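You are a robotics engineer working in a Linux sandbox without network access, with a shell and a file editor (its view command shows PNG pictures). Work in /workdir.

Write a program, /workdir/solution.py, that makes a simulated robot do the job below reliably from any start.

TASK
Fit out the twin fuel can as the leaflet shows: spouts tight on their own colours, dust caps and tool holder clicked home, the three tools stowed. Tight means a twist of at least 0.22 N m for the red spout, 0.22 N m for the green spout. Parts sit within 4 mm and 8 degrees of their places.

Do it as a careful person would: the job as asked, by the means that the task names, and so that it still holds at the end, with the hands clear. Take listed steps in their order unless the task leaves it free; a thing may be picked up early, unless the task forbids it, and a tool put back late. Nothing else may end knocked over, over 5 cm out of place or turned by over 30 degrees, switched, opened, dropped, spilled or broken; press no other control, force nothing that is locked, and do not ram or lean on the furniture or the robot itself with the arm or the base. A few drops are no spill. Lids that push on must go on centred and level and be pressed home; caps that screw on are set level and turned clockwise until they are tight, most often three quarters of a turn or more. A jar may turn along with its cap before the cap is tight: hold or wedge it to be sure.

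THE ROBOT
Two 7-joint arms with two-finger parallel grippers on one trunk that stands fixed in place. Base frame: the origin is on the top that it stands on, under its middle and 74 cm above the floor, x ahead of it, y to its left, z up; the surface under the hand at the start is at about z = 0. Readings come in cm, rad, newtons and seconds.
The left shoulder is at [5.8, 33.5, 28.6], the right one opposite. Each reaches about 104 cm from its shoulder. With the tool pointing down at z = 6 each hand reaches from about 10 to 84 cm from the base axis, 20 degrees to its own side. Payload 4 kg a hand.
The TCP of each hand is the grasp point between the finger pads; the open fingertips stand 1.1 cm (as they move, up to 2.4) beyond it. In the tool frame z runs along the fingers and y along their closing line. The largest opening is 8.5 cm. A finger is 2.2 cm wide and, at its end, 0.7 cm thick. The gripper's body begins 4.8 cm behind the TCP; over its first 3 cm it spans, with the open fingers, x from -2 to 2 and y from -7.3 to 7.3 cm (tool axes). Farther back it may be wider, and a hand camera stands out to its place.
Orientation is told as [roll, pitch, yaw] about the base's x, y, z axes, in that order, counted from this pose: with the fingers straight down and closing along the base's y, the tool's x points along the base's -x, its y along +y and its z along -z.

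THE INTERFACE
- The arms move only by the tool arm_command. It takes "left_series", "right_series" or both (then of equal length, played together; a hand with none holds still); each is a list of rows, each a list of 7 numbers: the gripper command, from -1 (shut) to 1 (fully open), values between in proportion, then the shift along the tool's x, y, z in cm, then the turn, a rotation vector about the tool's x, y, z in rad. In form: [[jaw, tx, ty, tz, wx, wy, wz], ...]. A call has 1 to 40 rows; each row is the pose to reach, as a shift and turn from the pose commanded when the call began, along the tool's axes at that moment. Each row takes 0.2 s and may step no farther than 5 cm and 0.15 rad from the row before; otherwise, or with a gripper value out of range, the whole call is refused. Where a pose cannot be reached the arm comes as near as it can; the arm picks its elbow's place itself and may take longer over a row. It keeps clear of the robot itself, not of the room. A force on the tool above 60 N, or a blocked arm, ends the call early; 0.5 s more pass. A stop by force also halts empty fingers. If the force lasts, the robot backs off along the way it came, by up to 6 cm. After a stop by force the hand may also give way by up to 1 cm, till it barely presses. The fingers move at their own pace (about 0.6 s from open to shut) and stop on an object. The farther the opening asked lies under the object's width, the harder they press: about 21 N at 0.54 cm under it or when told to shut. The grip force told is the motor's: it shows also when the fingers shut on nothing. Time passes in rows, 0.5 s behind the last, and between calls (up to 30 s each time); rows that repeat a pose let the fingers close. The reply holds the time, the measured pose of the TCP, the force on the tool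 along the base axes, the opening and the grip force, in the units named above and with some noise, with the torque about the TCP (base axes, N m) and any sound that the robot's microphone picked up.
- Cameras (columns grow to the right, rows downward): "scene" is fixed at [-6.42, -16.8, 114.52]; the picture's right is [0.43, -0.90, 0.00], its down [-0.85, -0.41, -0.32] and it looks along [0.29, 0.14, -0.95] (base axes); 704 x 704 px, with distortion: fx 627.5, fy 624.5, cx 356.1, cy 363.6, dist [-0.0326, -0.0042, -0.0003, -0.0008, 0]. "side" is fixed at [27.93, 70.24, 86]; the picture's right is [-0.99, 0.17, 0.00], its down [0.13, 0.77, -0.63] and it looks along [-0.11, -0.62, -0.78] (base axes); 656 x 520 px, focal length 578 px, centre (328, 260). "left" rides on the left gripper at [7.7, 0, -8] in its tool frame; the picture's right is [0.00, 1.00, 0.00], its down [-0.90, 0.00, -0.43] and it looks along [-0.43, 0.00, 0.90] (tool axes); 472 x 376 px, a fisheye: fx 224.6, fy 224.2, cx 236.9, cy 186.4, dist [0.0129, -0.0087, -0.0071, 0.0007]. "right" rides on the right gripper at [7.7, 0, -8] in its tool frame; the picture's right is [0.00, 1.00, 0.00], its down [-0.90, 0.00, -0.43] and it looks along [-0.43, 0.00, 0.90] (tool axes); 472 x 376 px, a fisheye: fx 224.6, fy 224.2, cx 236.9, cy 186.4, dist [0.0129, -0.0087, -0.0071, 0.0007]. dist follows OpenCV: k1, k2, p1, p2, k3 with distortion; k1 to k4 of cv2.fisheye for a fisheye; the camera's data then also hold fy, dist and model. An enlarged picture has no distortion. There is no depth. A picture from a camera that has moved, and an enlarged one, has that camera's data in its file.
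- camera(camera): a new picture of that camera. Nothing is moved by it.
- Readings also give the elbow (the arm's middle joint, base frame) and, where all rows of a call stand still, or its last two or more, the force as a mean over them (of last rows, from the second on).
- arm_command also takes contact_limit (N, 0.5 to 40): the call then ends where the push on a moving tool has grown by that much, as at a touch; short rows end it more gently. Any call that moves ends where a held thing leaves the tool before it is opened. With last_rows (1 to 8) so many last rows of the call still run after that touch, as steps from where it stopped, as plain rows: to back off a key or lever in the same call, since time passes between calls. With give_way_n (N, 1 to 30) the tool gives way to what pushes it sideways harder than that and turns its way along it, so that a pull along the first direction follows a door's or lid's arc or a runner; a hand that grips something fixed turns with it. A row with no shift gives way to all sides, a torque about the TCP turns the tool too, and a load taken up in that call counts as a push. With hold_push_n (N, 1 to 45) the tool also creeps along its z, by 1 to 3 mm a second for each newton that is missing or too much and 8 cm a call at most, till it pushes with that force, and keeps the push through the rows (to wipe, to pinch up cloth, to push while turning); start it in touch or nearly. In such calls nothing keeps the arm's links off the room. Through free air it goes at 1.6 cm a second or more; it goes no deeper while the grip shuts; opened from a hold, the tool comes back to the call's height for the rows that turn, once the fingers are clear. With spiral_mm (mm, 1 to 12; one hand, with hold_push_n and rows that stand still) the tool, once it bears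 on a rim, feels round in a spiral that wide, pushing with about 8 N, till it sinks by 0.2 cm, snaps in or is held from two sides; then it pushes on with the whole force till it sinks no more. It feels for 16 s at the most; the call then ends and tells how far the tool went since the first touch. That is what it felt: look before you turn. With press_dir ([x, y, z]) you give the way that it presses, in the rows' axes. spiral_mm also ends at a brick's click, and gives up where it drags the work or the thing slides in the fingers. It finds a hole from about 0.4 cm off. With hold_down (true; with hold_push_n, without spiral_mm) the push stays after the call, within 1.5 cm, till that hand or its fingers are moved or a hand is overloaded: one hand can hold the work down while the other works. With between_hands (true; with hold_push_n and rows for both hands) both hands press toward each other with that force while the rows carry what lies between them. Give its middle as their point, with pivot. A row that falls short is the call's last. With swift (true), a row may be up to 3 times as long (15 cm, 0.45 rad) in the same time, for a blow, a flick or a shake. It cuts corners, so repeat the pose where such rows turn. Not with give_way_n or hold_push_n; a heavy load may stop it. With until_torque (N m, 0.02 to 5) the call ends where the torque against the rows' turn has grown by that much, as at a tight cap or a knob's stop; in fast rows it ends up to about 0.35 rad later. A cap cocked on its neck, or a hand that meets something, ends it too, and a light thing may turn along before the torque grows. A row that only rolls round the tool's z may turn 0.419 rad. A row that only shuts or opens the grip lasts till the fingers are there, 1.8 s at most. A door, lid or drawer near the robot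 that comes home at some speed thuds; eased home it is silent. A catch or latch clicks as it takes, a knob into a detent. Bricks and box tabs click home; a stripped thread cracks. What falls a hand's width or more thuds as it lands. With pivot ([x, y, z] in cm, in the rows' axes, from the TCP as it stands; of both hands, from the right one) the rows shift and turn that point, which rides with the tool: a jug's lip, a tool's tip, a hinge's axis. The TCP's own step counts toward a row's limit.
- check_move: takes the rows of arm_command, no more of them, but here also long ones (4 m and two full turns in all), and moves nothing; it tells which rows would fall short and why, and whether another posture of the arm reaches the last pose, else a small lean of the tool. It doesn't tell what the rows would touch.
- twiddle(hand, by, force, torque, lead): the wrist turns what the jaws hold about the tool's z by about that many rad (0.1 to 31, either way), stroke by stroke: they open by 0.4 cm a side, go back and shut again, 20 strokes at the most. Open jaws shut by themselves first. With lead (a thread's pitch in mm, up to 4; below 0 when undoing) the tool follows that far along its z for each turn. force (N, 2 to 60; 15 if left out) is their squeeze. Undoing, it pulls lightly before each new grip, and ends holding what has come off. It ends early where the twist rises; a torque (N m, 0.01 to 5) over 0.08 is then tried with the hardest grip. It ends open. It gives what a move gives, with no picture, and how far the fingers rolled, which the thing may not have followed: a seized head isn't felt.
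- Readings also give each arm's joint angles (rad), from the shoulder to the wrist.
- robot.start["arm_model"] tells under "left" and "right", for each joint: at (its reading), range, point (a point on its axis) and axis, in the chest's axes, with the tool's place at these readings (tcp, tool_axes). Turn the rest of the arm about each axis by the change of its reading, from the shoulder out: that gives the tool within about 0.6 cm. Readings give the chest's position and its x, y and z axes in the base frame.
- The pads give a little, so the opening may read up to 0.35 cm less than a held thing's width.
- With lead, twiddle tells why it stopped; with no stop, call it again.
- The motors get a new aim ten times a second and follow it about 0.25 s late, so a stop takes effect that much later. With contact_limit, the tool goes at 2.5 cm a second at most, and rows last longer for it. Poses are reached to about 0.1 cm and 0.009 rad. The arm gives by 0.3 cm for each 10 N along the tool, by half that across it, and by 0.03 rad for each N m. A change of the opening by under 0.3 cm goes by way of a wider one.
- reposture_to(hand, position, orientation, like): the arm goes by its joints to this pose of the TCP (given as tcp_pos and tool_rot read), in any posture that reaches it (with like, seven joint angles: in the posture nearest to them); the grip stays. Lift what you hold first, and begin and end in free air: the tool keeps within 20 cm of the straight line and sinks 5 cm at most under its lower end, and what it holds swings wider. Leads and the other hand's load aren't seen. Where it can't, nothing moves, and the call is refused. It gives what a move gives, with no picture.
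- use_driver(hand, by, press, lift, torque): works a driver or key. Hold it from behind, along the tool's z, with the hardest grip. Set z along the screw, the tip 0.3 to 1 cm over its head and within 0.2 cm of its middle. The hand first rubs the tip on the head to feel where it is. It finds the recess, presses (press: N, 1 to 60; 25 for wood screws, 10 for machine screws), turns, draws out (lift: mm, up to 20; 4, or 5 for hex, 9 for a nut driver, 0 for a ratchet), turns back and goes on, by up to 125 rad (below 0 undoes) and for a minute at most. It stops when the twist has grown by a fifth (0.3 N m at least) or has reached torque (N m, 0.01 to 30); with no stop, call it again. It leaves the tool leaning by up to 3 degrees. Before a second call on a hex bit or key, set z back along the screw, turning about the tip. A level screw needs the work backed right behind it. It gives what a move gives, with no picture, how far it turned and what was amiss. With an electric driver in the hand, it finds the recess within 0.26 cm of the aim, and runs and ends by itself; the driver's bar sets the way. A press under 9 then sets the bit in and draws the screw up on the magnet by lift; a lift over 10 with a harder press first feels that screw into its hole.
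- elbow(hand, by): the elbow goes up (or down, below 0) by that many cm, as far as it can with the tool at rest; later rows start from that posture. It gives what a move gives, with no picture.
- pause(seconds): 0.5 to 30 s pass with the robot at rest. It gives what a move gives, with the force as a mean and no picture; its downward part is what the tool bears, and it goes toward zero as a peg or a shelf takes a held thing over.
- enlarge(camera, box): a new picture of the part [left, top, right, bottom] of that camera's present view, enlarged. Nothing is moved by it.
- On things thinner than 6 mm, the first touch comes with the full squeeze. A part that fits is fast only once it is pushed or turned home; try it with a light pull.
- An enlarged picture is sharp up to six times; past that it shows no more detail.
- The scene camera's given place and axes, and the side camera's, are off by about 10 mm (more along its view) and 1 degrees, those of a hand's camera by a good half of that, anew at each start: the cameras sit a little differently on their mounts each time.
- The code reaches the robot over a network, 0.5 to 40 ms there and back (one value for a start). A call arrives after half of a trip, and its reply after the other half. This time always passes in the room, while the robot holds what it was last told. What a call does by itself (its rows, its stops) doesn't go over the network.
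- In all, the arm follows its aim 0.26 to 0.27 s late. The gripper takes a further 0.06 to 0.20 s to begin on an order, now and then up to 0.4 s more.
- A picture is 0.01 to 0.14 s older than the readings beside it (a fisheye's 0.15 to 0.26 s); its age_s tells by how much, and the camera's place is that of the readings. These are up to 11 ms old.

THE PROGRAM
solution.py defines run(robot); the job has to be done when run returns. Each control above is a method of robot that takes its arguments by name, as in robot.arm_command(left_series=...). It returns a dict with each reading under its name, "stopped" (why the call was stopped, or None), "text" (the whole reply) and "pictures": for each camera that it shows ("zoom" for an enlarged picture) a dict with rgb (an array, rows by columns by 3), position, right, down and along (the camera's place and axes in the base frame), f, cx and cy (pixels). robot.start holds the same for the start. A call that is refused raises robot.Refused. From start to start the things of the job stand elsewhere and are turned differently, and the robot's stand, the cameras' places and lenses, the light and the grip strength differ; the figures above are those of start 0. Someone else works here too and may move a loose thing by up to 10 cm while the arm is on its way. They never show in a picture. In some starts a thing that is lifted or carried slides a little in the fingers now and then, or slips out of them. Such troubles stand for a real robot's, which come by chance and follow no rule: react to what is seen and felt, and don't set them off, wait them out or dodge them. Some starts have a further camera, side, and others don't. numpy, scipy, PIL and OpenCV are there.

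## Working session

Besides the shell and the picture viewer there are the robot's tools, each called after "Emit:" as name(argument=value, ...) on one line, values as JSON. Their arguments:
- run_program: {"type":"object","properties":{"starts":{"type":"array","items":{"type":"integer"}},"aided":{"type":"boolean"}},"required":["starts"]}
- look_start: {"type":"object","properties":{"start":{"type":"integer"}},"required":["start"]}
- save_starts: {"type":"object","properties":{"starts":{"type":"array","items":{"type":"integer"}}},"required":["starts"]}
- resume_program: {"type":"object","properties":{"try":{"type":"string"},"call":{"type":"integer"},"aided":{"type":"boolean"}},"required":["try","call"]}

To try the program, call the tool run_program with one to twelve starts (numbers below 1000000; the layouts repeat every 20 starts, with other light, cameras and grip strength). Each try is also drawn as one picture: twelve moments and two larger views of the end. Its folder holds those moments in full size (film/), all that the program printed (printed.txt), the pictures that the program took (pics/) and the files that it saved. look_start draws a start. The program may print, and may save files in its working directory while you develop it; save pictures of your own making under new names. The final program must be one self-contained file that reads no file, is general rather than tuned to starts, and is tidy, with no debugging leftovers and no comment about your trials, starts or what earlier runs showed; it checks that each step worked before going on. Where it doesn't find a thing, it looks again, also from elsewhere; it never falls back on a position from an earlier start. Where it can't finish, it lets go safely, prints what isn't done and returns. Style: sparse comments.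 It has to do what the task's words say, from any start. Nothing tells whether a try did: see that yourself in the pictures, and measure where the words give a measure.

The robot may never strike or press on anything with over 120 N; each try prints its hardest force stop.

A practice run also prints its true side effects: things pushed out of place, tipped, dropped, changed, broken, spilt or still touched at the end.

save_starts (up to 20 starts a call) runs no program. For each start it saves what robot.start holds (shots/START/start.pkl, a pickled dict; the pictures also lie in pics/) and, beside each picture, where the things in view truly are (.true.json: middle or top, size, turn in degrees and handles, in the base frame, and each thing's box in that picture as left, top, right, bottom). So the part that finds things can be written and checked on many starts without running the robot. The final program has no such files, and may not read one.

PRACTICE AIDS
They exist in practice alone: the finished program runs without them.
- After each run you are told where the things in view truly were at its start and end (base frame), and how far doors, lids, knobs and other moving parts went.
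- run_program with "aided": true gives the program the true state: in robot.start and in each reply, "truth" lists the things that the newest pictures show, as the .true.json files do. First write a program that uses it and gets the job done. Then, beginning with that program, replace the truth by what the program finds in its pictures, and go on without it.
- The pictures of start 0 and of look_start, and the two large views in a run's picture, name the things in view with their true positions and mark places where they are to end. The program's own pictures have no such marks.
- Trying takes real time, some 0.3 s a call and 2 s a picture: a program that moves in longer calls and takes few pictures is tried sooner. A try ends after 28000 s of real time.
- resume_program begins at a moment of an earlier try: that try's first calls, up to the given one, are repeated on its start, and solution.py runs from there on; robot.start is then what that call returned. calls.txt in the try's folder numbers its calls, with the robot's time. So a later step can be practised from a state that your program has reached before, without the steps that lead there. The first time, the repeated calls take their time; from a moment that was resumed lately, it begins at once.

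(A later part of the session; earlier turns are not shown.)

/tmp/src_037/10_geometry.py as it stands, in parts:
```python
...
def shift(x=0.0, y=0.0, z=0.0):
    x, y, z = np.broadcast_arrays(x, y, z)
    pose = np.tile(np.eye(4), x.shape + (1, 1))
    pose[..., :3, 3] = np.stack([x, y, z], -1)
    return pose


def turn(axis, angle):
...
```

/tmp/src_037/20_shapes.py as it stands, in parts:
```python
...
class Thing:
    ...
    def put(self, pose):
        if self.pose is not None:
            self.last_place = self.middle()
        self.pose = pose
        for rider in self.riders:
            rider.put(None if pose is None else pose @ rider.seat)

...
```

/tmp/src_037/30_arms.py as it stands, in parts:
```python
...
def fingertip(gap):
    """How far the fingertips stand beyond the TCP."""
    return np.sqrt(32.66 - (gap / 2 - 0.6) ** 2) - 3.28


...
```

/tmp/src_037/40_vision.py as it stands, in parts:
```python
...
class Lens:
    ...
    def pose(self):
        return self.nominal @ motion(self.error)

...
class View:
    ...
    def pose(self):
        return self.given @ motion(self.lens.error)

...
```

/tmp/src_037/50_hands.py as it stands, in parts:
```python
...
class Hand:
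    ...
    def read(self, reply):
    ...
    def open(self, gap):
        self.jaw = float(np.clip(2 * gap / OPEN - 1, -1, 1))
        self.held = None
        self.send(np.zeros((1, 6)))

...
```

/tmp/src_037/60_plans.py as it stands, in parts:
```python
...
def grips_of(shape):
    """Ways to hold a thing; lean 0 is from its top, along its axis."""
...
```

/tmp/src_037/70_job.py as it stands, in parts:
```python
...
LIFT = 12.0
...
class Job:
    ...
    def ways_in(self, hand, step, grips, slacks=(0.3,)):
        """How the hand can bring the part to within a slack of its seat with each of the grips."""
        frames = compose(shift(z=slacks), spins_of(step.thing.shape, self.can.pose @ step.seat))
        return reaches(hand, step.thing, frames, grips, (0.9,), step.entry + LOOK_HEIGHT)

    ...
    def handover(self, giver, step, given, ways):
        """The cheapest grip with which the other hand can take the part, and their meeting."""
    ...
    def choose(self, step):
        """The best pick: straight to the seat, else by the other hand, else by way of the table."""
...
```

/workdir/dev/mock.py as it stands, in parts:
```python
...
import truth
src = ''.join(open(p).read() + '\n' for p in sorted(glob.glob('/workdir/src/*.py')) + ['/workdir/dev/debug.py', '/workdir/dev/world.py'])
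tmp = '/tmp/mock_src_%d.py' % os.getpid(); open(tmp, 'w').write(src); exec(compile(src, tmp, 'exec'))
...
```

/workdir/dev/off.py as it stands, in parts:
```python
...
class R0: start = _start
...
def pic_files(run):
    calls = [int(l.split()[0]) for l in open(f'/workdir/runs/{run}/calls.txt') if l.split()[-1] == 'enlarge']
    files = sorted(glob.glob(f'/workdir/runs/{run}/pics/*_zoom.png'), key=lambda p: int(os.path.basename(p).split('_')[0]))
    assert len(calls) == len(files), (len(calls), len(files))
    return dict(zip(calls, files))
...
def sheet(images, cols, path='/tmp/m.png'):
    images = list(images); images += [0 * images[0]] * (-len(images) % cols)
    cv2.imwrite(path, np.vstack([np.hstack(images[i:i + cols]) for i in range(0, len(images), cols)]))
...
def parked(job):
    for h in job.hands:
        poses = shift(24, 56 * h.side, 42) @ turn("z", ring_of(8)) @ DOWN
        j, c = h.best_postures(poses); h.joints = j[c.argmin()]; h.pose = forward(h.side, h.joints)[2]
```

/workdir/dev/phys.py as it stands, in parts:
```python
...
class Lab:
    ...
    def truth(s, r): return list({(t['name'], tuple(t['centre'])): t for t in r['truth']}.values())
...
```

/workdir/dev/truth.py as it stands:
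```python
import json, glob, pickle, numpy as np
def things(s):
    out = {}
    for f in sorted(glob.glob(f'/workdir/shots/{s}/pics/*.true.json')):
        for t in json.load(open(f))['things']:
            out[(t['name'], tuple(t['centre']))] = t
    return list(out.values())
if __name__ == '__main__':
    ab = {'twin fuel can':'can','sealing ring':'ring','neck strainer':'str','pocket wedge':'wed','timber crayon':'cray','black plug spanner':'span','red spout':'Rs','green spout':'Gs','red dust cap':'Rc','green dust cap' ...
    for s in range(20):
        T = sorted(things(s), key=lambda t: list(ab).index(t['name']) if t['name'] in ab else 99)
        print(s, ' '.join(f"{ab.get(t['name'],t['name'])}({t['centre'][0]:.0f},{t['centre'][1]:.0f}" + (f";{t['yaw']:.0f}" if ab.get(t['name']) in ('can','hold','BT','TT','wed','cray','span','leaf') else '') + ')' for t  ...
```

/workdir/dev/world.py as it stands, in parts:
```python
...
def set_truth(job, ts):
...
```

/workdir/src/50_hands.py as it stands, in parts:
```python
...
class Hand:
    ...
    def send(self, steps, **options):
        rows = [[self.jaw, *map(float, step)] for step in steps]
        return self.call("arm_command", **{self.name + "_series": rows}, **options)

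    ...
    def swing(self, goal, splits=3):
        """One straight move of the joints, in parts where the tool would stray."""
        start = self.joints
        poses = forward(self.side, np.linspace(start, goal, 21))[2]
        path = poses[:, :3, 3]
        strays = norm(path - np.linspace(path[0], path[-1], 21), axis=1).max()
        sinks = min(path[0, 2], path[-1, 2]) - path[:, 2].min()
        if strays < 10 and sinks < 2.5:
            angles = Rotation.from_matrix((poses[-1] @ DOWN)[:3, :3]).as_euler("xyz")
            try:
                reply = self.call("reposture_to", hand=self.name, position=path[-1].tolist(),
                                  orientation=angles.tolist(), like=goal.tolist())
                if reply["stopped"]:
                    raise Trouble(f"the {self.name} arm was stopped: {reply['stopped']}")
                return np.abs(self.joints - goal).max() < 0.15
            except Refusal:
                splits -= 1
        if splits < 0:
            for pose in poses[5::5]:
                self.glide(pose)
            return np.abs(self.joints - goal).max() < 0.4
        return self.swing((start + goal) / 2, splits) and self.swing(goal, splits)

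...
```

View /tmp/m.png

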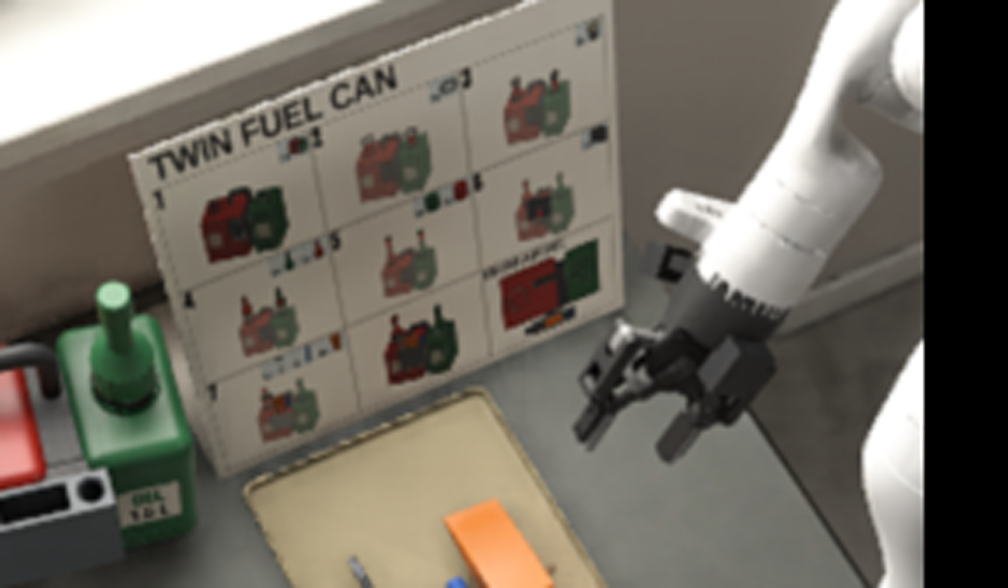

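```bash
cd /workdir; cat dev/phys.py | head -60; echo; grep -A3 -- '--- 1132\|--- 1155' /tmp/sweep2.txt /tmp/sweep3.txt; tail -40 /tmp/mock/1132/log.txt | cut -c1-200 | head -30; grep -n "" runs/037_start159/calls.txt | awk 'NR>1000' | awk '{printf "%s %s %s; ", $1,$2,$4}' | sed 's/arm_command/A/g; s/reposture_to/R/g; s/enlarge/E/g; s/pause/P/g; s/[0-9]*://g' | cut -c1-6000
```

```text
np.set_printoptions(precision=3, suppress=True, linewidth=170)
def extra(r):
    return [l for l in r['text'].split('\n') if l and not any(l.startswith(k) for k in ('left_', 'right_', 'chest', 'clock', 'truth', 'head')) and 'joints allow' not in l]
class Spy:
    def __init__(s, robot): s.r = robot; s.start = robot.start; s.Refused = robot.Refused; s.n = 0; s.loud = False
    def __getattr__(s, name):
        def f(**kw):
            r = getattr(s.r, name)(**kw); s.n += 1; s.last = r
            ex = [e[:200] for e in extra(r)] if name not in ('camera', 'enlarge') else []
            if ex: print('   #%d %s' % (s.n, name), ex)
            return r
        return f
class Lab:
    def __init__(s, robot):
        s.r = Spy(robot); s.T = truth_things(s.truth(robot.start) if 'arm_model' in robot.start and robot.start['clock'] == 0 else s.truth({'truth': s.r.camera(camera='scene')['truth'] + s.r.camera(camera='side')['truth']})); s.room = Room(s.T)
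        leaf = s.by('leaflet'); s.room.wall = leaf[0].pose[0, 3] + 11.9 if leaf else 70
        s.L, s.R = Hand(s.r, s.room, 'left', 1), Hand(s.r, s.room, 'right', -1); s.L.other, s.R.other = s.R, s.L
    def truth(s, r): return list({(t['name'], tuple(t['centre'])): t for t in r['truth']}.values())
    def by(s, n): return [t for t in s.T if n in t.name]
    def tell(s, *names):
        ts = s.truth(s.r.camera(camera='scene')) + s.truth(s.r.camera(camera='side'))
        for t in {(t['name'], tuple(t['centre'])): t for t in ts}.values():
            if any(n in t['name'] for n in names): print('   truth', t['name'], t['centre'], t['yaw'], t['tilt'])
    def say(s, tag, h): print('#%d' % s.r.n, tag, h.pose[:3, 3], 'F', h.force, 'T', h.torque, 'gap', h.gap, s.r.last[h.name + '_grasp_force'], '' if not h.held else h.held_pose()[:3, 3])
    def snap(s, h, name, box=(150, 130, 322, 302)):
        z = s.r.enlarge(camera=h.name, box=list(box))['pictures']['zoom']; cv2.imwrite(name + '.png', z['rgb'][::-1, ::-1, ::-1])
    def plan(s, th, goal, up, G=None):
        G = G or grips_of(th.shape); best = (np.inf,)
        for h in (s.L, s.R):
            a = reaches(h, th, spins_of(th.shape, th.pose), G, (2.0, 1.1), 7)
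            b = reaches(h, th, spins_of(th.shape, shift(z=up) @ goal), G, (0.9,), 8)
            for g, x, y in zip(G, a, b):
                if x and y and g.cost + x.cost + y.cost < best[0]: best = (g.cost + x.cost + y.cost, h, g, x, y)
        return best[1:]
    def pick(s, h, th, g, a):
        h.other.park(); h.open(a.opening); h.travel(a.joints)
        h.glide(shift(z=1.5) @ a.pose); h.settle(shift(z=1.5) @ a.pose, within=0.06)
        h.move(a.pose, 0.4, contact_limit=8); h.settle(a.pose); h.shut(); s.say('grip ' + th.name, h)
        h.width = h.gap; h.held = th; h.hold = inv(g.pose); th.pose = None
        h.rise(7); h.rest(); s.say('lift', h)
    def over(s, h, b, goal, height):
        h.travel(b.joints)
        for z in (height + 1.5, height + 0.5, height):
            aim = aligned(h.held_pose(), shift(z=z) @ goal) if h.held.shape.round else shift(z=z) @ goal
            h.glide(aim @ inv(h.hold), 0.8)
        h.settle(aim @ inv(h.hold), h.hold[:3, 3]); s.say('over', h)
    def down(s, h, d, **kw):
        h.move(shift(z=-d) @ h.pose, 0.2, **kw); s.say('down', h)
    def release(s, h, goal):
        th = h.held; h.open(h.width + 1.0); s.say('open', h); th.pose = goal; h.rise(7)
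def plan2(s, th, goal, up, high):
    G = grips_of(th.shape); opts = []
    A = {h: reaches(h, th, spins_of(th.shape, th.pose), G, (2.0, 1.1), 7) for h in (s.L, s.R)}
    B = {h: reaches(h, th, spins_of(th.shape, shift(z=up) @ goal), G, (0.9,), high) for h in (s.L, s.R)}
    for h in (s.L, s.R):
        for g, a in zip(G, A[h]):
            for k, b in zip(G, B[h.other]):
                if a and b: opts.append((g.cost + a.cost + k.cost + b.cost + 2 * k.lean ** 2, h, g, a, k, b))
    opts.sort(key=lambda o: o[0])
    for c, h, g, a, k, b in opts:

/tmp/sweep2.txt:--- 1132
/tmp/sweep2.txt-   can [30.74 10.1 ] -153 wall 70 [ 6.69 13.75] [16.24 17.19] [49.6  34.86] [50.56  0.32] [38.1  -2.06] [60.82 37.09] [28.93 29.16]
/tmp/sweep2.txt-Trying again: no free way for the right arm
/tmp/sweep2.txt-Trying again: no free way for the right arm
--
/tmp/sweep3.txt:--- 1155
/tmp/sweep3.txt-   can [43.03  8.52] 109 wall 65 [31.79 -1.01] [44.9  36.25] [55.74 13.63] [17.72 17.12] [14.88 -3.47] [9.35 9.57] [24.59 36.65]
/tmp/sweep3.txt-Trying again: no hand can bring the dust cap of the red side to its place
/tmp/sweep3.txt-Trying again: the dust cap of the red side is nowhere to be seen
 288  288  110  SNAP 288 spout of the green side
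 288  288  110  install spout of the green side
 288  288  110   locate spout of the green side
 288  288  110    inspect spout of the green side
 293  293  110   fetch spout of the green side
 293  293  115    choose right lean 60 w 4.9 open 6.9 cost 4.3
 296  296  135    !! fetch no free way for the right arm
 296  296  135   !! install no free way for the right arm
 296  296  135  SNAP 296 spout of the green side
 296  296  135  install spout of the green side
 296  296  135   locate spout of the green side
 296  296  135    inspect spout of the green side
 301  301  136   fetch spout of the green side
 301  301  140    choose right lean 60 w 4.9 open 6.9 cost 5.1
 304  304  200    !! fetch no free way for the right arm
 304  304  200   !! install no free way for the right arm
 304  304  200  SNAP 304 spout of the green side
 304  304  200  install spout of the green side
 304  304  200   locate spout of the green side
 304  304  200    inspect spout of the green side
 309  309  204   fetch spout of the green side
 309  309  217    choose right lean 60 w 4.9 open 6.9 cost 5.4
 312  312  253    !! fetch no free way for the right arm
 312  312  253   !! install no free way for the right arm
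 312  312  253  SNAP 312 spout of the green side
 312  312  253  install spout of the green side
 312  312  253   locate spout of the green side
 312  312  253    inspect spout of the green side
 317  317  255   fetch spout of the green side
 317  317  271    choose right lean 60 w 4.9 open 6.9 cost 6.4
1001 1598.3 R; 1002 1601.5 R; 1003 1602.2 A; 1004 1603.2 P; 1005 1603.2 E; 1006 1605.6 A; 1007 1606.6 P; 1008 1606.6 E; 1009 1608.2 A; 1010 1609.0 A; 1011 1611.3 A; 1012 1612.0 A; 1013 1612.8 A; 1014 1613.5 A; 1015 1614.2 A; 1016 1615.0 A; 1017 1616.1 A; 1018 1617.7 A; 1019 1619.7 P; 1020 1622.2 A; 1021 1624.2 P; 1022 1624.2 E; 1023 1624.2 E; 1024 1630.2 R; 1025 1632.4 A; 1026 1634.3 A; 1027 1635.3 A; 1028 1638.2 A; 1029 1639.2 P; 1030 1642.7 R; 1031 1647.1 R; 1032 1651.8 R; 1033 1655.0 R; 1034 1658.9 R; 1035 1662.7 R; 1036 1663.7 P; 1037 1663.7 E; 1038 1668.6 R; 1039 1669.6 P; 1040 1669.6 E; 1041 1679.9 R; 1042 1684.0 R; 1043 1688.1 R; 1044 1689.2 A; 1045 1694.9 R; 1046 1699.9 R; 1047 1701.3 R; 1048 1702.0 A; 1049 1703.0 P; 1050 1703.0 E; 1051 1705.4 A; 1052 1706.4 P; 1053 1706.4 E; 1054 1707.8 A; 1055 1710.1 A; 1056 1710.9 A; 1057 1711.6 A; 1058 1712.3 A; 1059 1713.1 A; 1060 1714.2 A; 1061 1716.0 A; 1062 1718.0 P; 1063 1720.5 A; 1064 1722.5 P; 1065 1722.5 E; 1066 1722.5 E; 1067 1726.1 R; 1068 1727.7 R; 1069 1729.7 A; 1070 1731.8 A; 1071 1733.3 A; 1072 1736.5 A; 1073 1737.5 P; 1074 1741.4 R; 1075 1744.3 R; 1076 1747.6 R; 1077 1750.8 R; 1078 1757.0 R; 1079 1761.1 R; 1080 1762.1 P; 1081 1762.1 E; 1082 1767.0 R; 1083 1768.0 P; 1084 1768.0 E; 1085 1777.6 R; 1086 1781.9 R; 1087 1786.5 R; 1088 1787.4 A; 1089 1792.6 R; 1090 1797.2 R; 1091 1799.6 R; 1092 1800.3 A; 1093 1801.3 P; 1094 1801.3 E; 1095 1803.5 A; 1096 1804.5 P; 1097 1804.5 E; 1098 1806.1 A; 1099 1806.9 A; 1100 1807.6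 A; 1101 1808.3 A; 1102 1809.1 A; 1103 1811.4 A; 1104 1812.1 A; 1105 1812.9 A; 1106 1813.6 A; 1107 1814.3 A; 1108 1815.1 A; 1109 1816.2 A; 1110 1818.0 A; 1111 1820.0 P; 1112 1822.5 A; 1113 1824.5 P; 1114 1824.5 E; 1115 1824.5 E; 1116 1828.5 R; 1117 1830.0 R; 1118 1832.1 A; 1119 1834.3 A; 1120 1835.2 A; 1121 1838.2 A; 1122 1839.2 P; 1123 1843.2 R; 1124 1847.0 R; 1125 1850.9 R; 1126 1858.4 R; 1127 1861.4 R; 1128 1862.4 P; 1129 1862.4 E; 1130 1867.3 R; 1131 1868.3 P; 1132 1868.3 E; 1133 1878.7 R; 1134 1886.5 R; 1135 1887.7 A; 1136 1892.8 R; 1137 1896.9 R; 1138 1899.7 R; 1139 1900.4 A; 1140 1901.4 P; 1141 1901.4 E; 1142 1903.7 A; 1143 1904.7 P; 1144 1904.7 E; 1145 1906.2 A; 1146 1906.9 A; 1147 1909.3 A; 1148 1910.0 A; 1149 1910.7 A; 1150 1911.5 A; 1151 1912.2 A; 1152 1913.3 A; 1153 1915.1 A; 1154 1917.1 P; 1155 1919.6 A; 1156 1921.6 P; 1157 1921.6 E; 1158 1921.7 E; 1159 1925.4 R; 1160 1926.6 R; 1161 1928.5 A; 1162 1930.7 A; 1163 1931.7 A; 1164 1934.8 A; 1165 1935.8 P; 1166 1940.1 R; 1167 1943.8 R; 1168 1947.7 R; 1169 1954.4 R; 1170 1958.6 R; 1171 1959.6 P; 1172 1959.6 E; 1173 1964.5 R; 1174 1965.5 P; 1175 1965.5 E; 1176 1973.2 R; 1177 1978.2 R; 1178 1983.3 R; 1179 1984.4 A; 1180 1991.2 R; 1181 1995.7 R; 1182 1997.7 R; 1183 1998.4 A; 1184 1999.4 P; 1185 1999.4 E; 1186 2001.7 A; 1187 2002.7 P; 1188 2002.7 E; 1189 2005.7 A; 1190 2006.4 A; 1191 2007.1 A; 1192 2007.8 A; 1193 2008.6 A; 1194 2009.3 A; 1195 2010.5 A; 1196 2012.2 A; 1197 2014.2 P; 1198 2016.7 A; 1199 2018.7 P; 1200 2018.8 E; 1201 2018.8 E; 1202 2022.1 R; 1203 2023.0 R; 1204 2025.0 A; 1205 2025.7 A; 1206 2026.4 A; 1207 2028.7 A; 1208 2029.6 A; 1209 2032.6 A; 1210 2033.6 P; 1211 2037.3 R; 1212 2041.3 R; 1213 2045.5 R; 1214 2050.0 R; 1215 2056.6 R; 1216 2057.6 P; 1217 2057.6 E; 1218 2062.5 R; 1219 2063.5 P; 1220 2063.5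 E; 1221 2072.6 R; 1222 2077.2 R; 1223 2081.8 R; 1224 2083.2 A; 1225 2090.2 R; 1226 2094.3 R; 1227 2097.2 R; 1228 2097.9 A; 1229 2098.9 P; 1230 2098.9 E; 1231 2101.1 A; 1232 2102.1 P; 1233 2102.1 E; 1234 2103.5 A; 1235 2104.3 A; 1236 2106.6 A; 1237 2107.3 A; 1238 2108.1 A; 1239 2108.8 A; 1240 2109.6 A; 1241 2110.3 A; 1242 2111.4 A; 1243 2113.2 A; 1244 2115.2 P; 1245 2117.7 A; 1246 2119.7 P; 1247 2119.7 E; 1248 2119.7 E; 1249 2123.6 R; 1250 2125.7 A; 1251 2127.9 A; 1252 2129.1 A; 1253 2132.2 A; 1254 2133.2 P; 1255 2136.5 R; 1256 2140.6 R; 1257 2145.0 R; 1258 2148.7 R; 1259 2155.4 R; 1260 2156.4 P; 1261 2156.4 E; 1262 2160.3 R; 1263 2162.1 R; 1264 2163.1 P; 1265 2163.1 E; 1266 2172.7 R; 1267 2175.1 R; 1268 2176.1 P; 1269 2176.1 E; 1270 2181.3 R; 1271 2182.6 R; 1272 2183.6 P; 1273 2183.6 E; 1274 2206.9 R; 1275 2211.1 R; 1276 2212.1 P; 1277 2212.1 E; 1278 2216.9 R; 1279 2218.7 R; 1280 2219.7 P; 1281 2219.7 E; 1282 2240.8 R; 1283 2245.0 R; 1284 2246.0 P; 1285 2246.0 E; 1286 2250.0 R; 1287 2251.8 R; 1288 2252.8 P; 1289 2252.8 E; 1290 2261.4 A; 1291 2265.0 R; 1292 2269.2 R; 1293 2269.9 A; 1294 2270.9 P; 1295 2270.9 E; 1296 2284.3 R; 1297 2285.3 P; 1298 2285.3 E; 1299 2287.7 R; 1300 2288.7 P; 1301 2288.7 E; 1302 2291.9 R; 1303 2295.3 R; 1304 2298.8 R; 1305 2299.8 P; 1306 2299.8 E; 1307 2301.8 R; 1308 2302.8 P; 1309 2302.8 E; 1310 2329.1 R; 1311 2332.1 R; 1312 2337.5 R; 1313 2342.4 R; 1314 2343.4 P; 1315 2343.4 E; 1316 2346.7 R; 1317 2348.9 R; 1318 2349.9 P; 1319 2349.9 E; 1320 2359.9 R; 1321 2363.6 R; 1322 2364.5 A; 1323 2369.5 R; 1324 2373.9 R; 1325 2375.4 R; 1326 2376.2 A; 1327 2377.2 P; 1328 2377.2 E; 1329 2379.4 A; 1330 2380.4 P; 1331 2380.4 E; 1332 2381.9 A; 1333 2382.6 A; 1334 2383.3 A; 1335 2384.1 A; 1336 2384.8 A; 1337 2387.2 A; 1338 2387.9 A; 1339 2388.6 A; 1340 2389.4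 A; 1341 2390.1 A; 1342 2390.8 A; 1343 2392.0 A; 1344 2393.5 A; 1345 2395.5 P; 1346 2398.1 A; 1347 2400.1 P; 1348 2400.1 E; 1349 2400.1 E; 1350 2405.8 R; 1351 2410.4 R; 1352 2411.3 A; 1353 2416.7 R; 1354 2417.7 P; 1355 2417.7 E; 1356 2417.7 E; 1357 2417.7 E; 1358 2420.6 A; 1359 2421.4 A; 1360 2422.1 A; 1361 2422.8 A; 1362 2424.8 A; 1363 2425.5 A; 1364 2426.2 A; 1365 2427.0 A; 1366 2427.7 A; 1367 2428.4 A; 1368 2430.1 A; 1369 2431.0 A; 1370 2432.6 A; 1371 2433.6 P; 1372 2433.6 E; 1373 2433.6 E; 1374 2433.6 E; 1375 2438.0 R; 1376 2440.6 R; 1377 2442.9 R; 1378 2452.4 R; 1379 2455.2 R; 1380 2455.9 A; 1381 2456.9 P; 1382 2456.9 E; 1383 2456.9 E; 1384 2458.2 E; 1385 2458.2 E; 1386 2465.4 A; 1387 2466.4 P; 1388 2466.4 E; 1389 2466.4 E; 1390 2467.4 E; 1391 2467.4 E; 1392 2473.9 A; 1393 2474.8 A; 1394 2475.6 A; 1395 2476.5 A; 1396 2477.2 A; 1397 2478.4 A; 1398 2479.1 A; 1399 2479.8 A; 1400 2480.8 A; 
```

View /workdir/runs/037_start159/film.png

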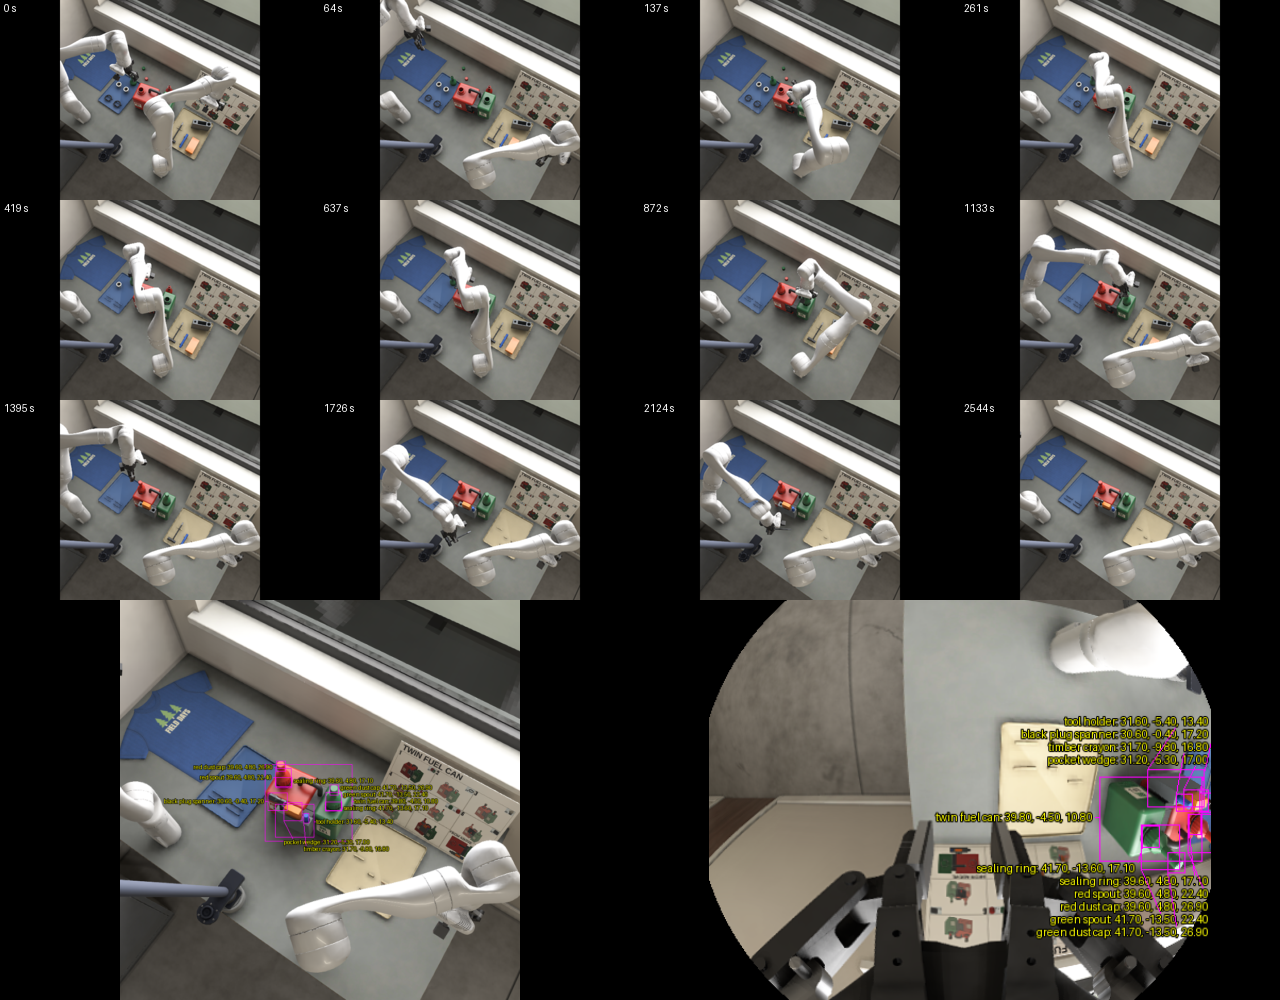

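```bash
cd /workdir; export OMP_NUM_THREADS=1 OPENBLAS_NUM_THREADS=1; cat > /tmp/a.py <<'E'
exec(open('/workdir/dev/off.py').read())
f = pic_files('037_start159')
ks = [k for k in f if 900 < k < 1360]
ims=[]
for k in ks[:48]:
    im = cv2.resize(cv2.imread(f[k]), (190,190), interpolation=cv2.INTER_AREA); cv2.putText(im,str(k),(3,14),0,0.5,(0,0,255),1); ims.append(im)
sheet(ims, 8)
print(ks)
E
python /tmp/a.py
```

```text
[902, 907, 910, 923, 924, 930, 931, 932, 949, 950, 951, 958, 959, 960, 961, 964, 965, 966, 967, 988, 989, 994, 997, 1005, 1008, 1022, 1023, 1037, 1040, 1050, 1053, 1065, 1066, 1081, 1084, 1094, 1097, 1114, 1115, 1129, 1132, 1141, 1144, 1157, 1158, 1172, 1175, 1185, 1188, 1200, 1201, 1217, 1220, 1230, 1233, 1247, 1248, 1261, 1265, 1269, 1273, 1277, 1281, 1285, 1289, 1295, 1298, 1301, 1306, 1309, 1315, 1319, 1328, 1331, 1348, 1349, 1355, 1356, 1357]
```

View /tmp/m.png

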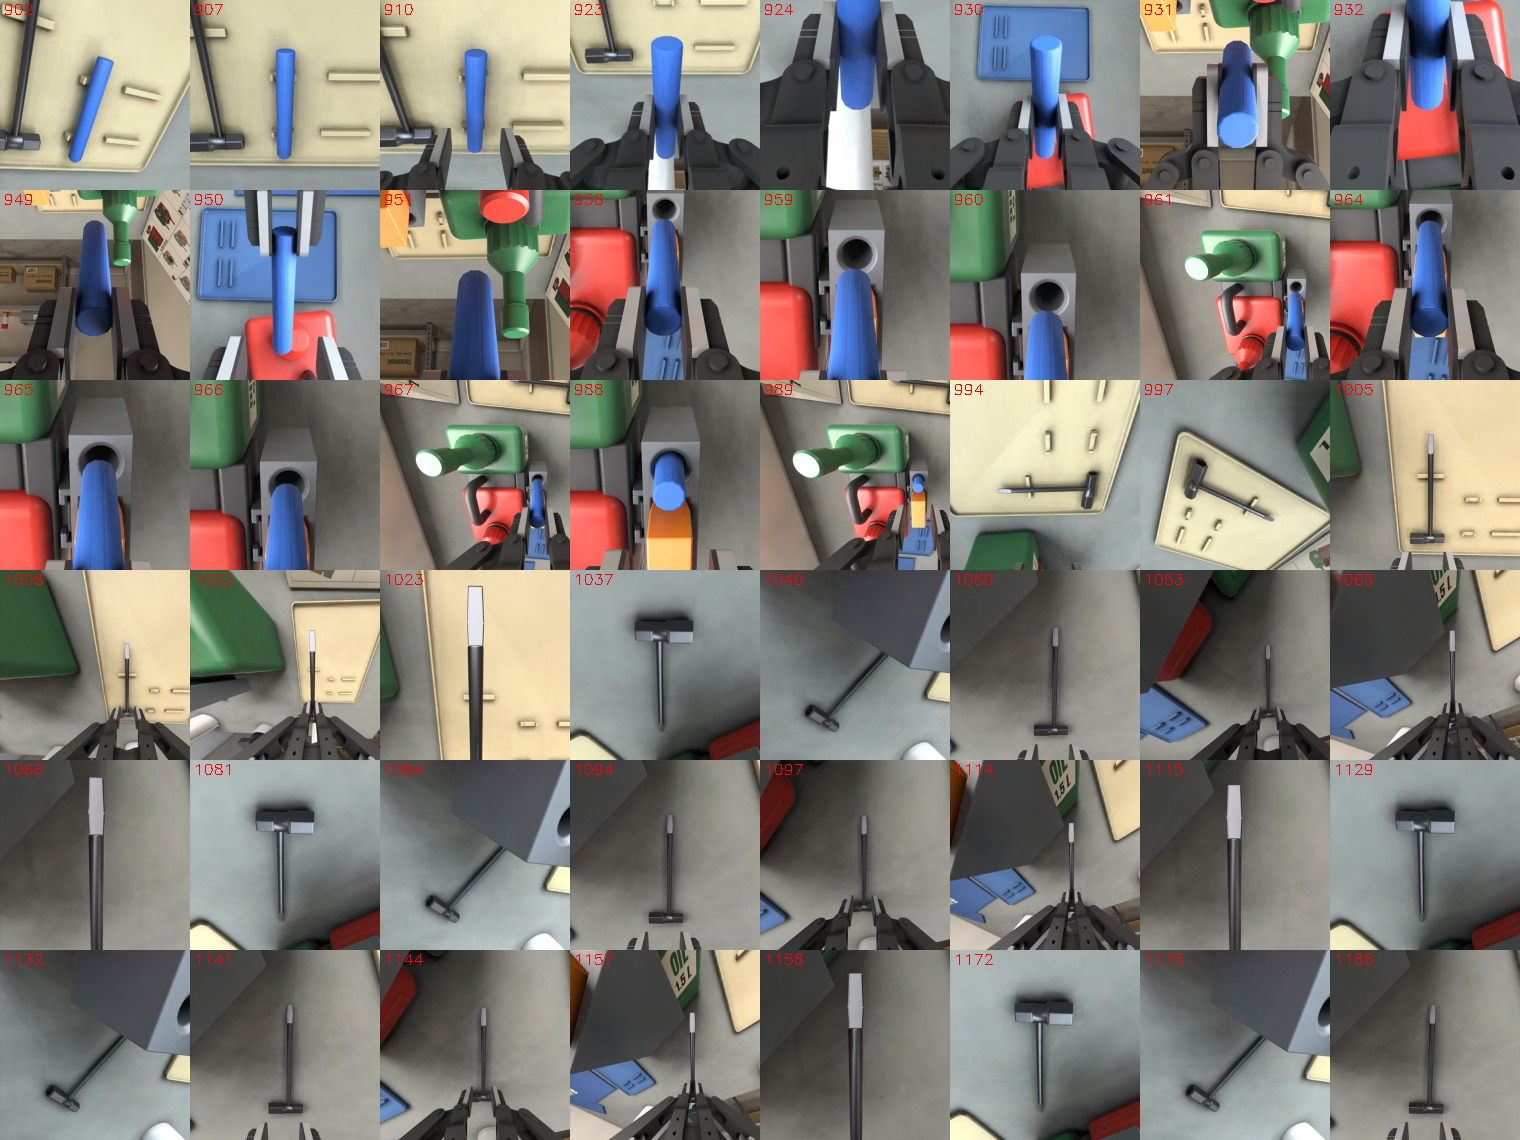

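```bash
cd /workdir; export OMP_NUM_THREADS=1 OPENBLAS_NUM_THREADS=1; pkill -f dev/mock.py; cat > /tmp/base.py <<'E'
exec(open('/workdir/dev/off.py').read()); exec(open('/workdir/dev/world.py').read())
import truth
def scene(layout, can=None, done=0):
    job = Job(R0); set_truth(job, truth.things(layout))
    if can is not None: job.can.put(shift(can[0], can[1], 0) @ turn('z', np.radians(can[2])) @ shift(0, 1.0, 0))
    job.can_home = job.can.pose
    for s in job.steps[:done]:
        s.thing.seat = s.seat; s.thing.put(job.can.pose @ s.seat); job.can.riders.append(s.thing)
    parked(job); return job
def gs(g): return 'z%.1f x%.0f w%.1f lean%.0f' % ((g.pose @ shift(z=fingertip(g.width)-0.8))[2, 3], np.degrees(np.arctan2(g.pose[1,1], g.pose[0,1])), g.width, np.degrees(g.lean))
E
cat > /tmp/a.py <<'E'
exec(open('/tmp/base.py').read())
for can in ((39.8,-4.5,-83),(39.8,-4.5,-81),(39.8,-4.5,-85)):
    job = scene(19, can, 11); step = job.steps[11]; th = step.thing
    grips = grips_of(th.shape)
    picks = job.picks(th, LIFT)
    print(len(picks), [(h.name[0], gs(g)) for h, g, r in picks][:12])
    for hand in job.hands:
        ways = job.ways_in(hand, step, grips)
        print(hand.name, [(gs(g), round(w.cost,1)) for g, w in zip(grips, ways) if w])
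    t=time.time(); h,g,r = job.choose(step); print('choose', h.name, gs(g), time.time()-t)
    ways = dict(zip(grips, job.ways_in(h.other, step, grips)))
    p = job.handover(h, step, g, ways); print(p and gs(p[0]))
E
python /tmp/a.py
```

```text
44 [('l', 'z11.5 x180 w0.8 lean90'), ('l', 'z11.5 x-0 w0.8 lean-90'), ('r', 'z11.5 x-0 w0.8 lean-105'), ('r', 'z11.5 x180 w0.8 lean105'), ('l', 'z9.5 x180 w0.8 lean90'), ('l', 'z9.5 x-0 w0.8 lean-90'), ('l', 'z11.5 x180 w0.8 lean105'), ('l', 'z11.5 x-0 w0.8 lean-105'), ('r', 'z9.5 x-0 w0.8 lean-105'), ('r', 'z9.5 x180 w0.8 lean105'), ('r', 'z7.5 x-0 w0.8 lean-105'), ('l', 'z7.5 x180 w0.8 lean90')]
left [('z15.0 x90 w2.2 lean-45', np.float64(0.8)), ('z14.9 x90 w2.2 lean-30', np.float64(0.4)), ('z14.9 x90 w2.2 lean-15', np.float64(0.4)), ('z14.9 x90 w2.2 lean0', np.float64(0.4)), ('z14.9 x90 w2.2 lean15', np.float64(1.2)), ('z14.9 x-90 w2.2 lean-15', np.float64(1.0)), ('z14.9 x-90 w2.2 lean0', np.float64(0.2)), ('z14.9 x-90 w2.2 lean15', np.float64(0.2)), ('z14.9 x-90 w2.2 lean30', np.float64(0.1)), ('z15.0 x-90 w2.2 lean45', np.float64(0.5))]
right [('z14.9 x90 w2.2 lean-15', np.float64(0.9)), ('z14.9 x90 w2.2 lean0', np.float64(0.3)), ('z14.9 x90 w2.2 lean15', np.float64(0.2)), ('z14.9 x90 w2.2 lean30', np.float64(0.1)), ('z15.0 x90 w2.2 lean45', np.float64(0.2)), ('z15.0 x-90 w2.2 lean-45', np.float64(0.3)), ('z14.9 x-90 w2.2 lean-30', np.float64(0.2)), ('z14.9 x-90 w2.2 lean-15', np.float64(0.3)), ('z14.9 x-90 w2.2 lean0', np.float64(0.3)), ('z14.9 x-90 w2.2 lean15', np.float64(0.9))]
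choose left z11.5 x180 w0.8 lean90 3.071103811264038
z14.9 x90 w2.2 lean0
44 [('l', 'z11.5 x180 w0.8 lean90'), ('l', 'z11.5 x-0 w0.8 lean-90'), ('r', 'z11.5 x-0 w0.8 lean-105'), ('r', 'z11.5 x180 w0.8 lean105'), ('l', 'z9.5 x180 w0.8 lean90'), ('l', 'z9.5 x-0 w0.8 lean-90'), ('l', 'z11.5 x180 w0.8 lean105'), ('l', 'z11.5 x-0 w0.8 lean-105'), ('r', 'z9.5 x-0 w0.8 lean-105'), ('r', 'z9.5 x180 w0.8 lean105'), ('r', 'z7.5 x-0 w0.8 lean-105'), ('l', 'z7.5 x180 w0.8 lean90')]
left [('z15.0 x90 w2.2 lean-45', np.float64(0.9)), ('z14.9 x90 w2.2 lean-30', np.float64(0.4)), ('z14.9 x90 w2.2 lean-15', np.float64(0.4)), ('z14.9 x90 w2.2 lean0', np.float64(0.4)), ('z14.9 x90 w2.2 lean15', np.float64(1.3)), ('z14.9 x-90 w2.2 lean-15', np.float64(1.0)), ('z14.9 x-90 w2.2 lean0', np.float64(0.2)), ('z14.9 x-90 w2.2 lean15', np.float64(0.2)), ('z14.9 x-90 w2.2 lean30', np.float64(0.1)), ('z15.0 x-90 w2.2 lean45', np.float64(0.6))]
right [('z14.9 x90 w2.2 lean-15', np.float64(0.8)), ('z14.9 x90 w2.2 lean0', np.float64(0.3)), ('z14.9 x90 w2.2 lean15', np.float64(0.2)), ('z14.9 x90 w2.2 lean30', np.float64(0.1)), ('z15.0 x90 w2.2 lean45', np.float64(0.2)), ('z15.0 x-90 w2.2 lean-45', np.float64(0.2)), ('z14.9 x-90 w2.2 lean-30', np.float64(0.2)), ('z14.9 x-90 w2.2 lean-15', np.float64(0.3)), ('z14.9 x-90 w2.2 lean0', np.float64(0.3)), ('z14.9 x-90 w2.2 lean15', np.float64(0.8))]
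choose left z11.5 x180 w0.8 lean90 3.0368618965148926
z14.9 x90 w2.2 lean0
44 [('l', 'z11.5 x180 w0.8 lean90'), ('l', 'z11.5 x-0 w0.8 lean-90'), ('r', 'z11.5 x-0 w0.8 lean-105'), ('r', 'z11.5 x180 w0.8 lean105'), ('l', 'z9.5 x180 w0.8 lean90'), ('l', 'z9.5 x-0 w0.8 lean-90'), ('l', 'z11.5 x180 w0.8 lean105'), ('l', 'z11.5 x-0 w0.8 lean-105'), ('r', 'z9.5 x-0 w0.8 lean-105'), ('r', 'z9.5 x180 w0.8 lean105'), ('r', 'z7.5 x-0 w0.8 lean-105'), ('l', 'z7.5 x180 w0.8 lean90')]
left [('z15.0 x90 w2.2 lean-45', np.float64(0.7)), ('z14.9 x90 w2.2 lean-30', np.float64(0.4)), ('z14.9 x90 w2.2 lean-15', np.float64(0.4)), ('z14.9 x90 w2.2 lean0', np.float64(0.4)), ('z14.9 x90 w2.2 lean15', np.float64(1.1)), ('z14.9 x-90 w2.2 lean-15', np.float64(0.9)), ('z14.9 x-90 w2.2 lean0', np.float64(0.2)), ('z14.9 x-90 w2.2 lean15', np.float64(0.2)), ('z14.9 x-90 w2.2 lean30', np.float64(0.1)), ('z15.0 x-90 w2.2 lean45', np.float64(0.5))]
right [('z14.9 x90 w2.2 lean-15', np.float64(1.0)), ('z14.9 x90 w2.2 lean0', np.float64(0.3)), ('z14.9 x90 w2.2 lean15', np.float64(0.2)), ('z14.9 x90 w2.2 lean30', np.float64(0.1)), ('z15.0 x90 w2.2 lean45', np.float64(0.2)), ('z15.0 x-90 w2.2 lean-45', np.float64(0.3)), ('z14.9 x-90 w2.2 lean-30', np.float64(0.2)), ('z14.9 x-90 w2.2 lean-15', np.float64(0.3)), ('z14.9 x-90 w2.2 lean0', np.float64(0.3)), ('z14.9 x-90 w2.2 lean15', np.float64(1.0))]
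choose left z11.5 x180 w0.8 lean90 3.2007293701171875
z14.9 x90 w2.2 lean0
```

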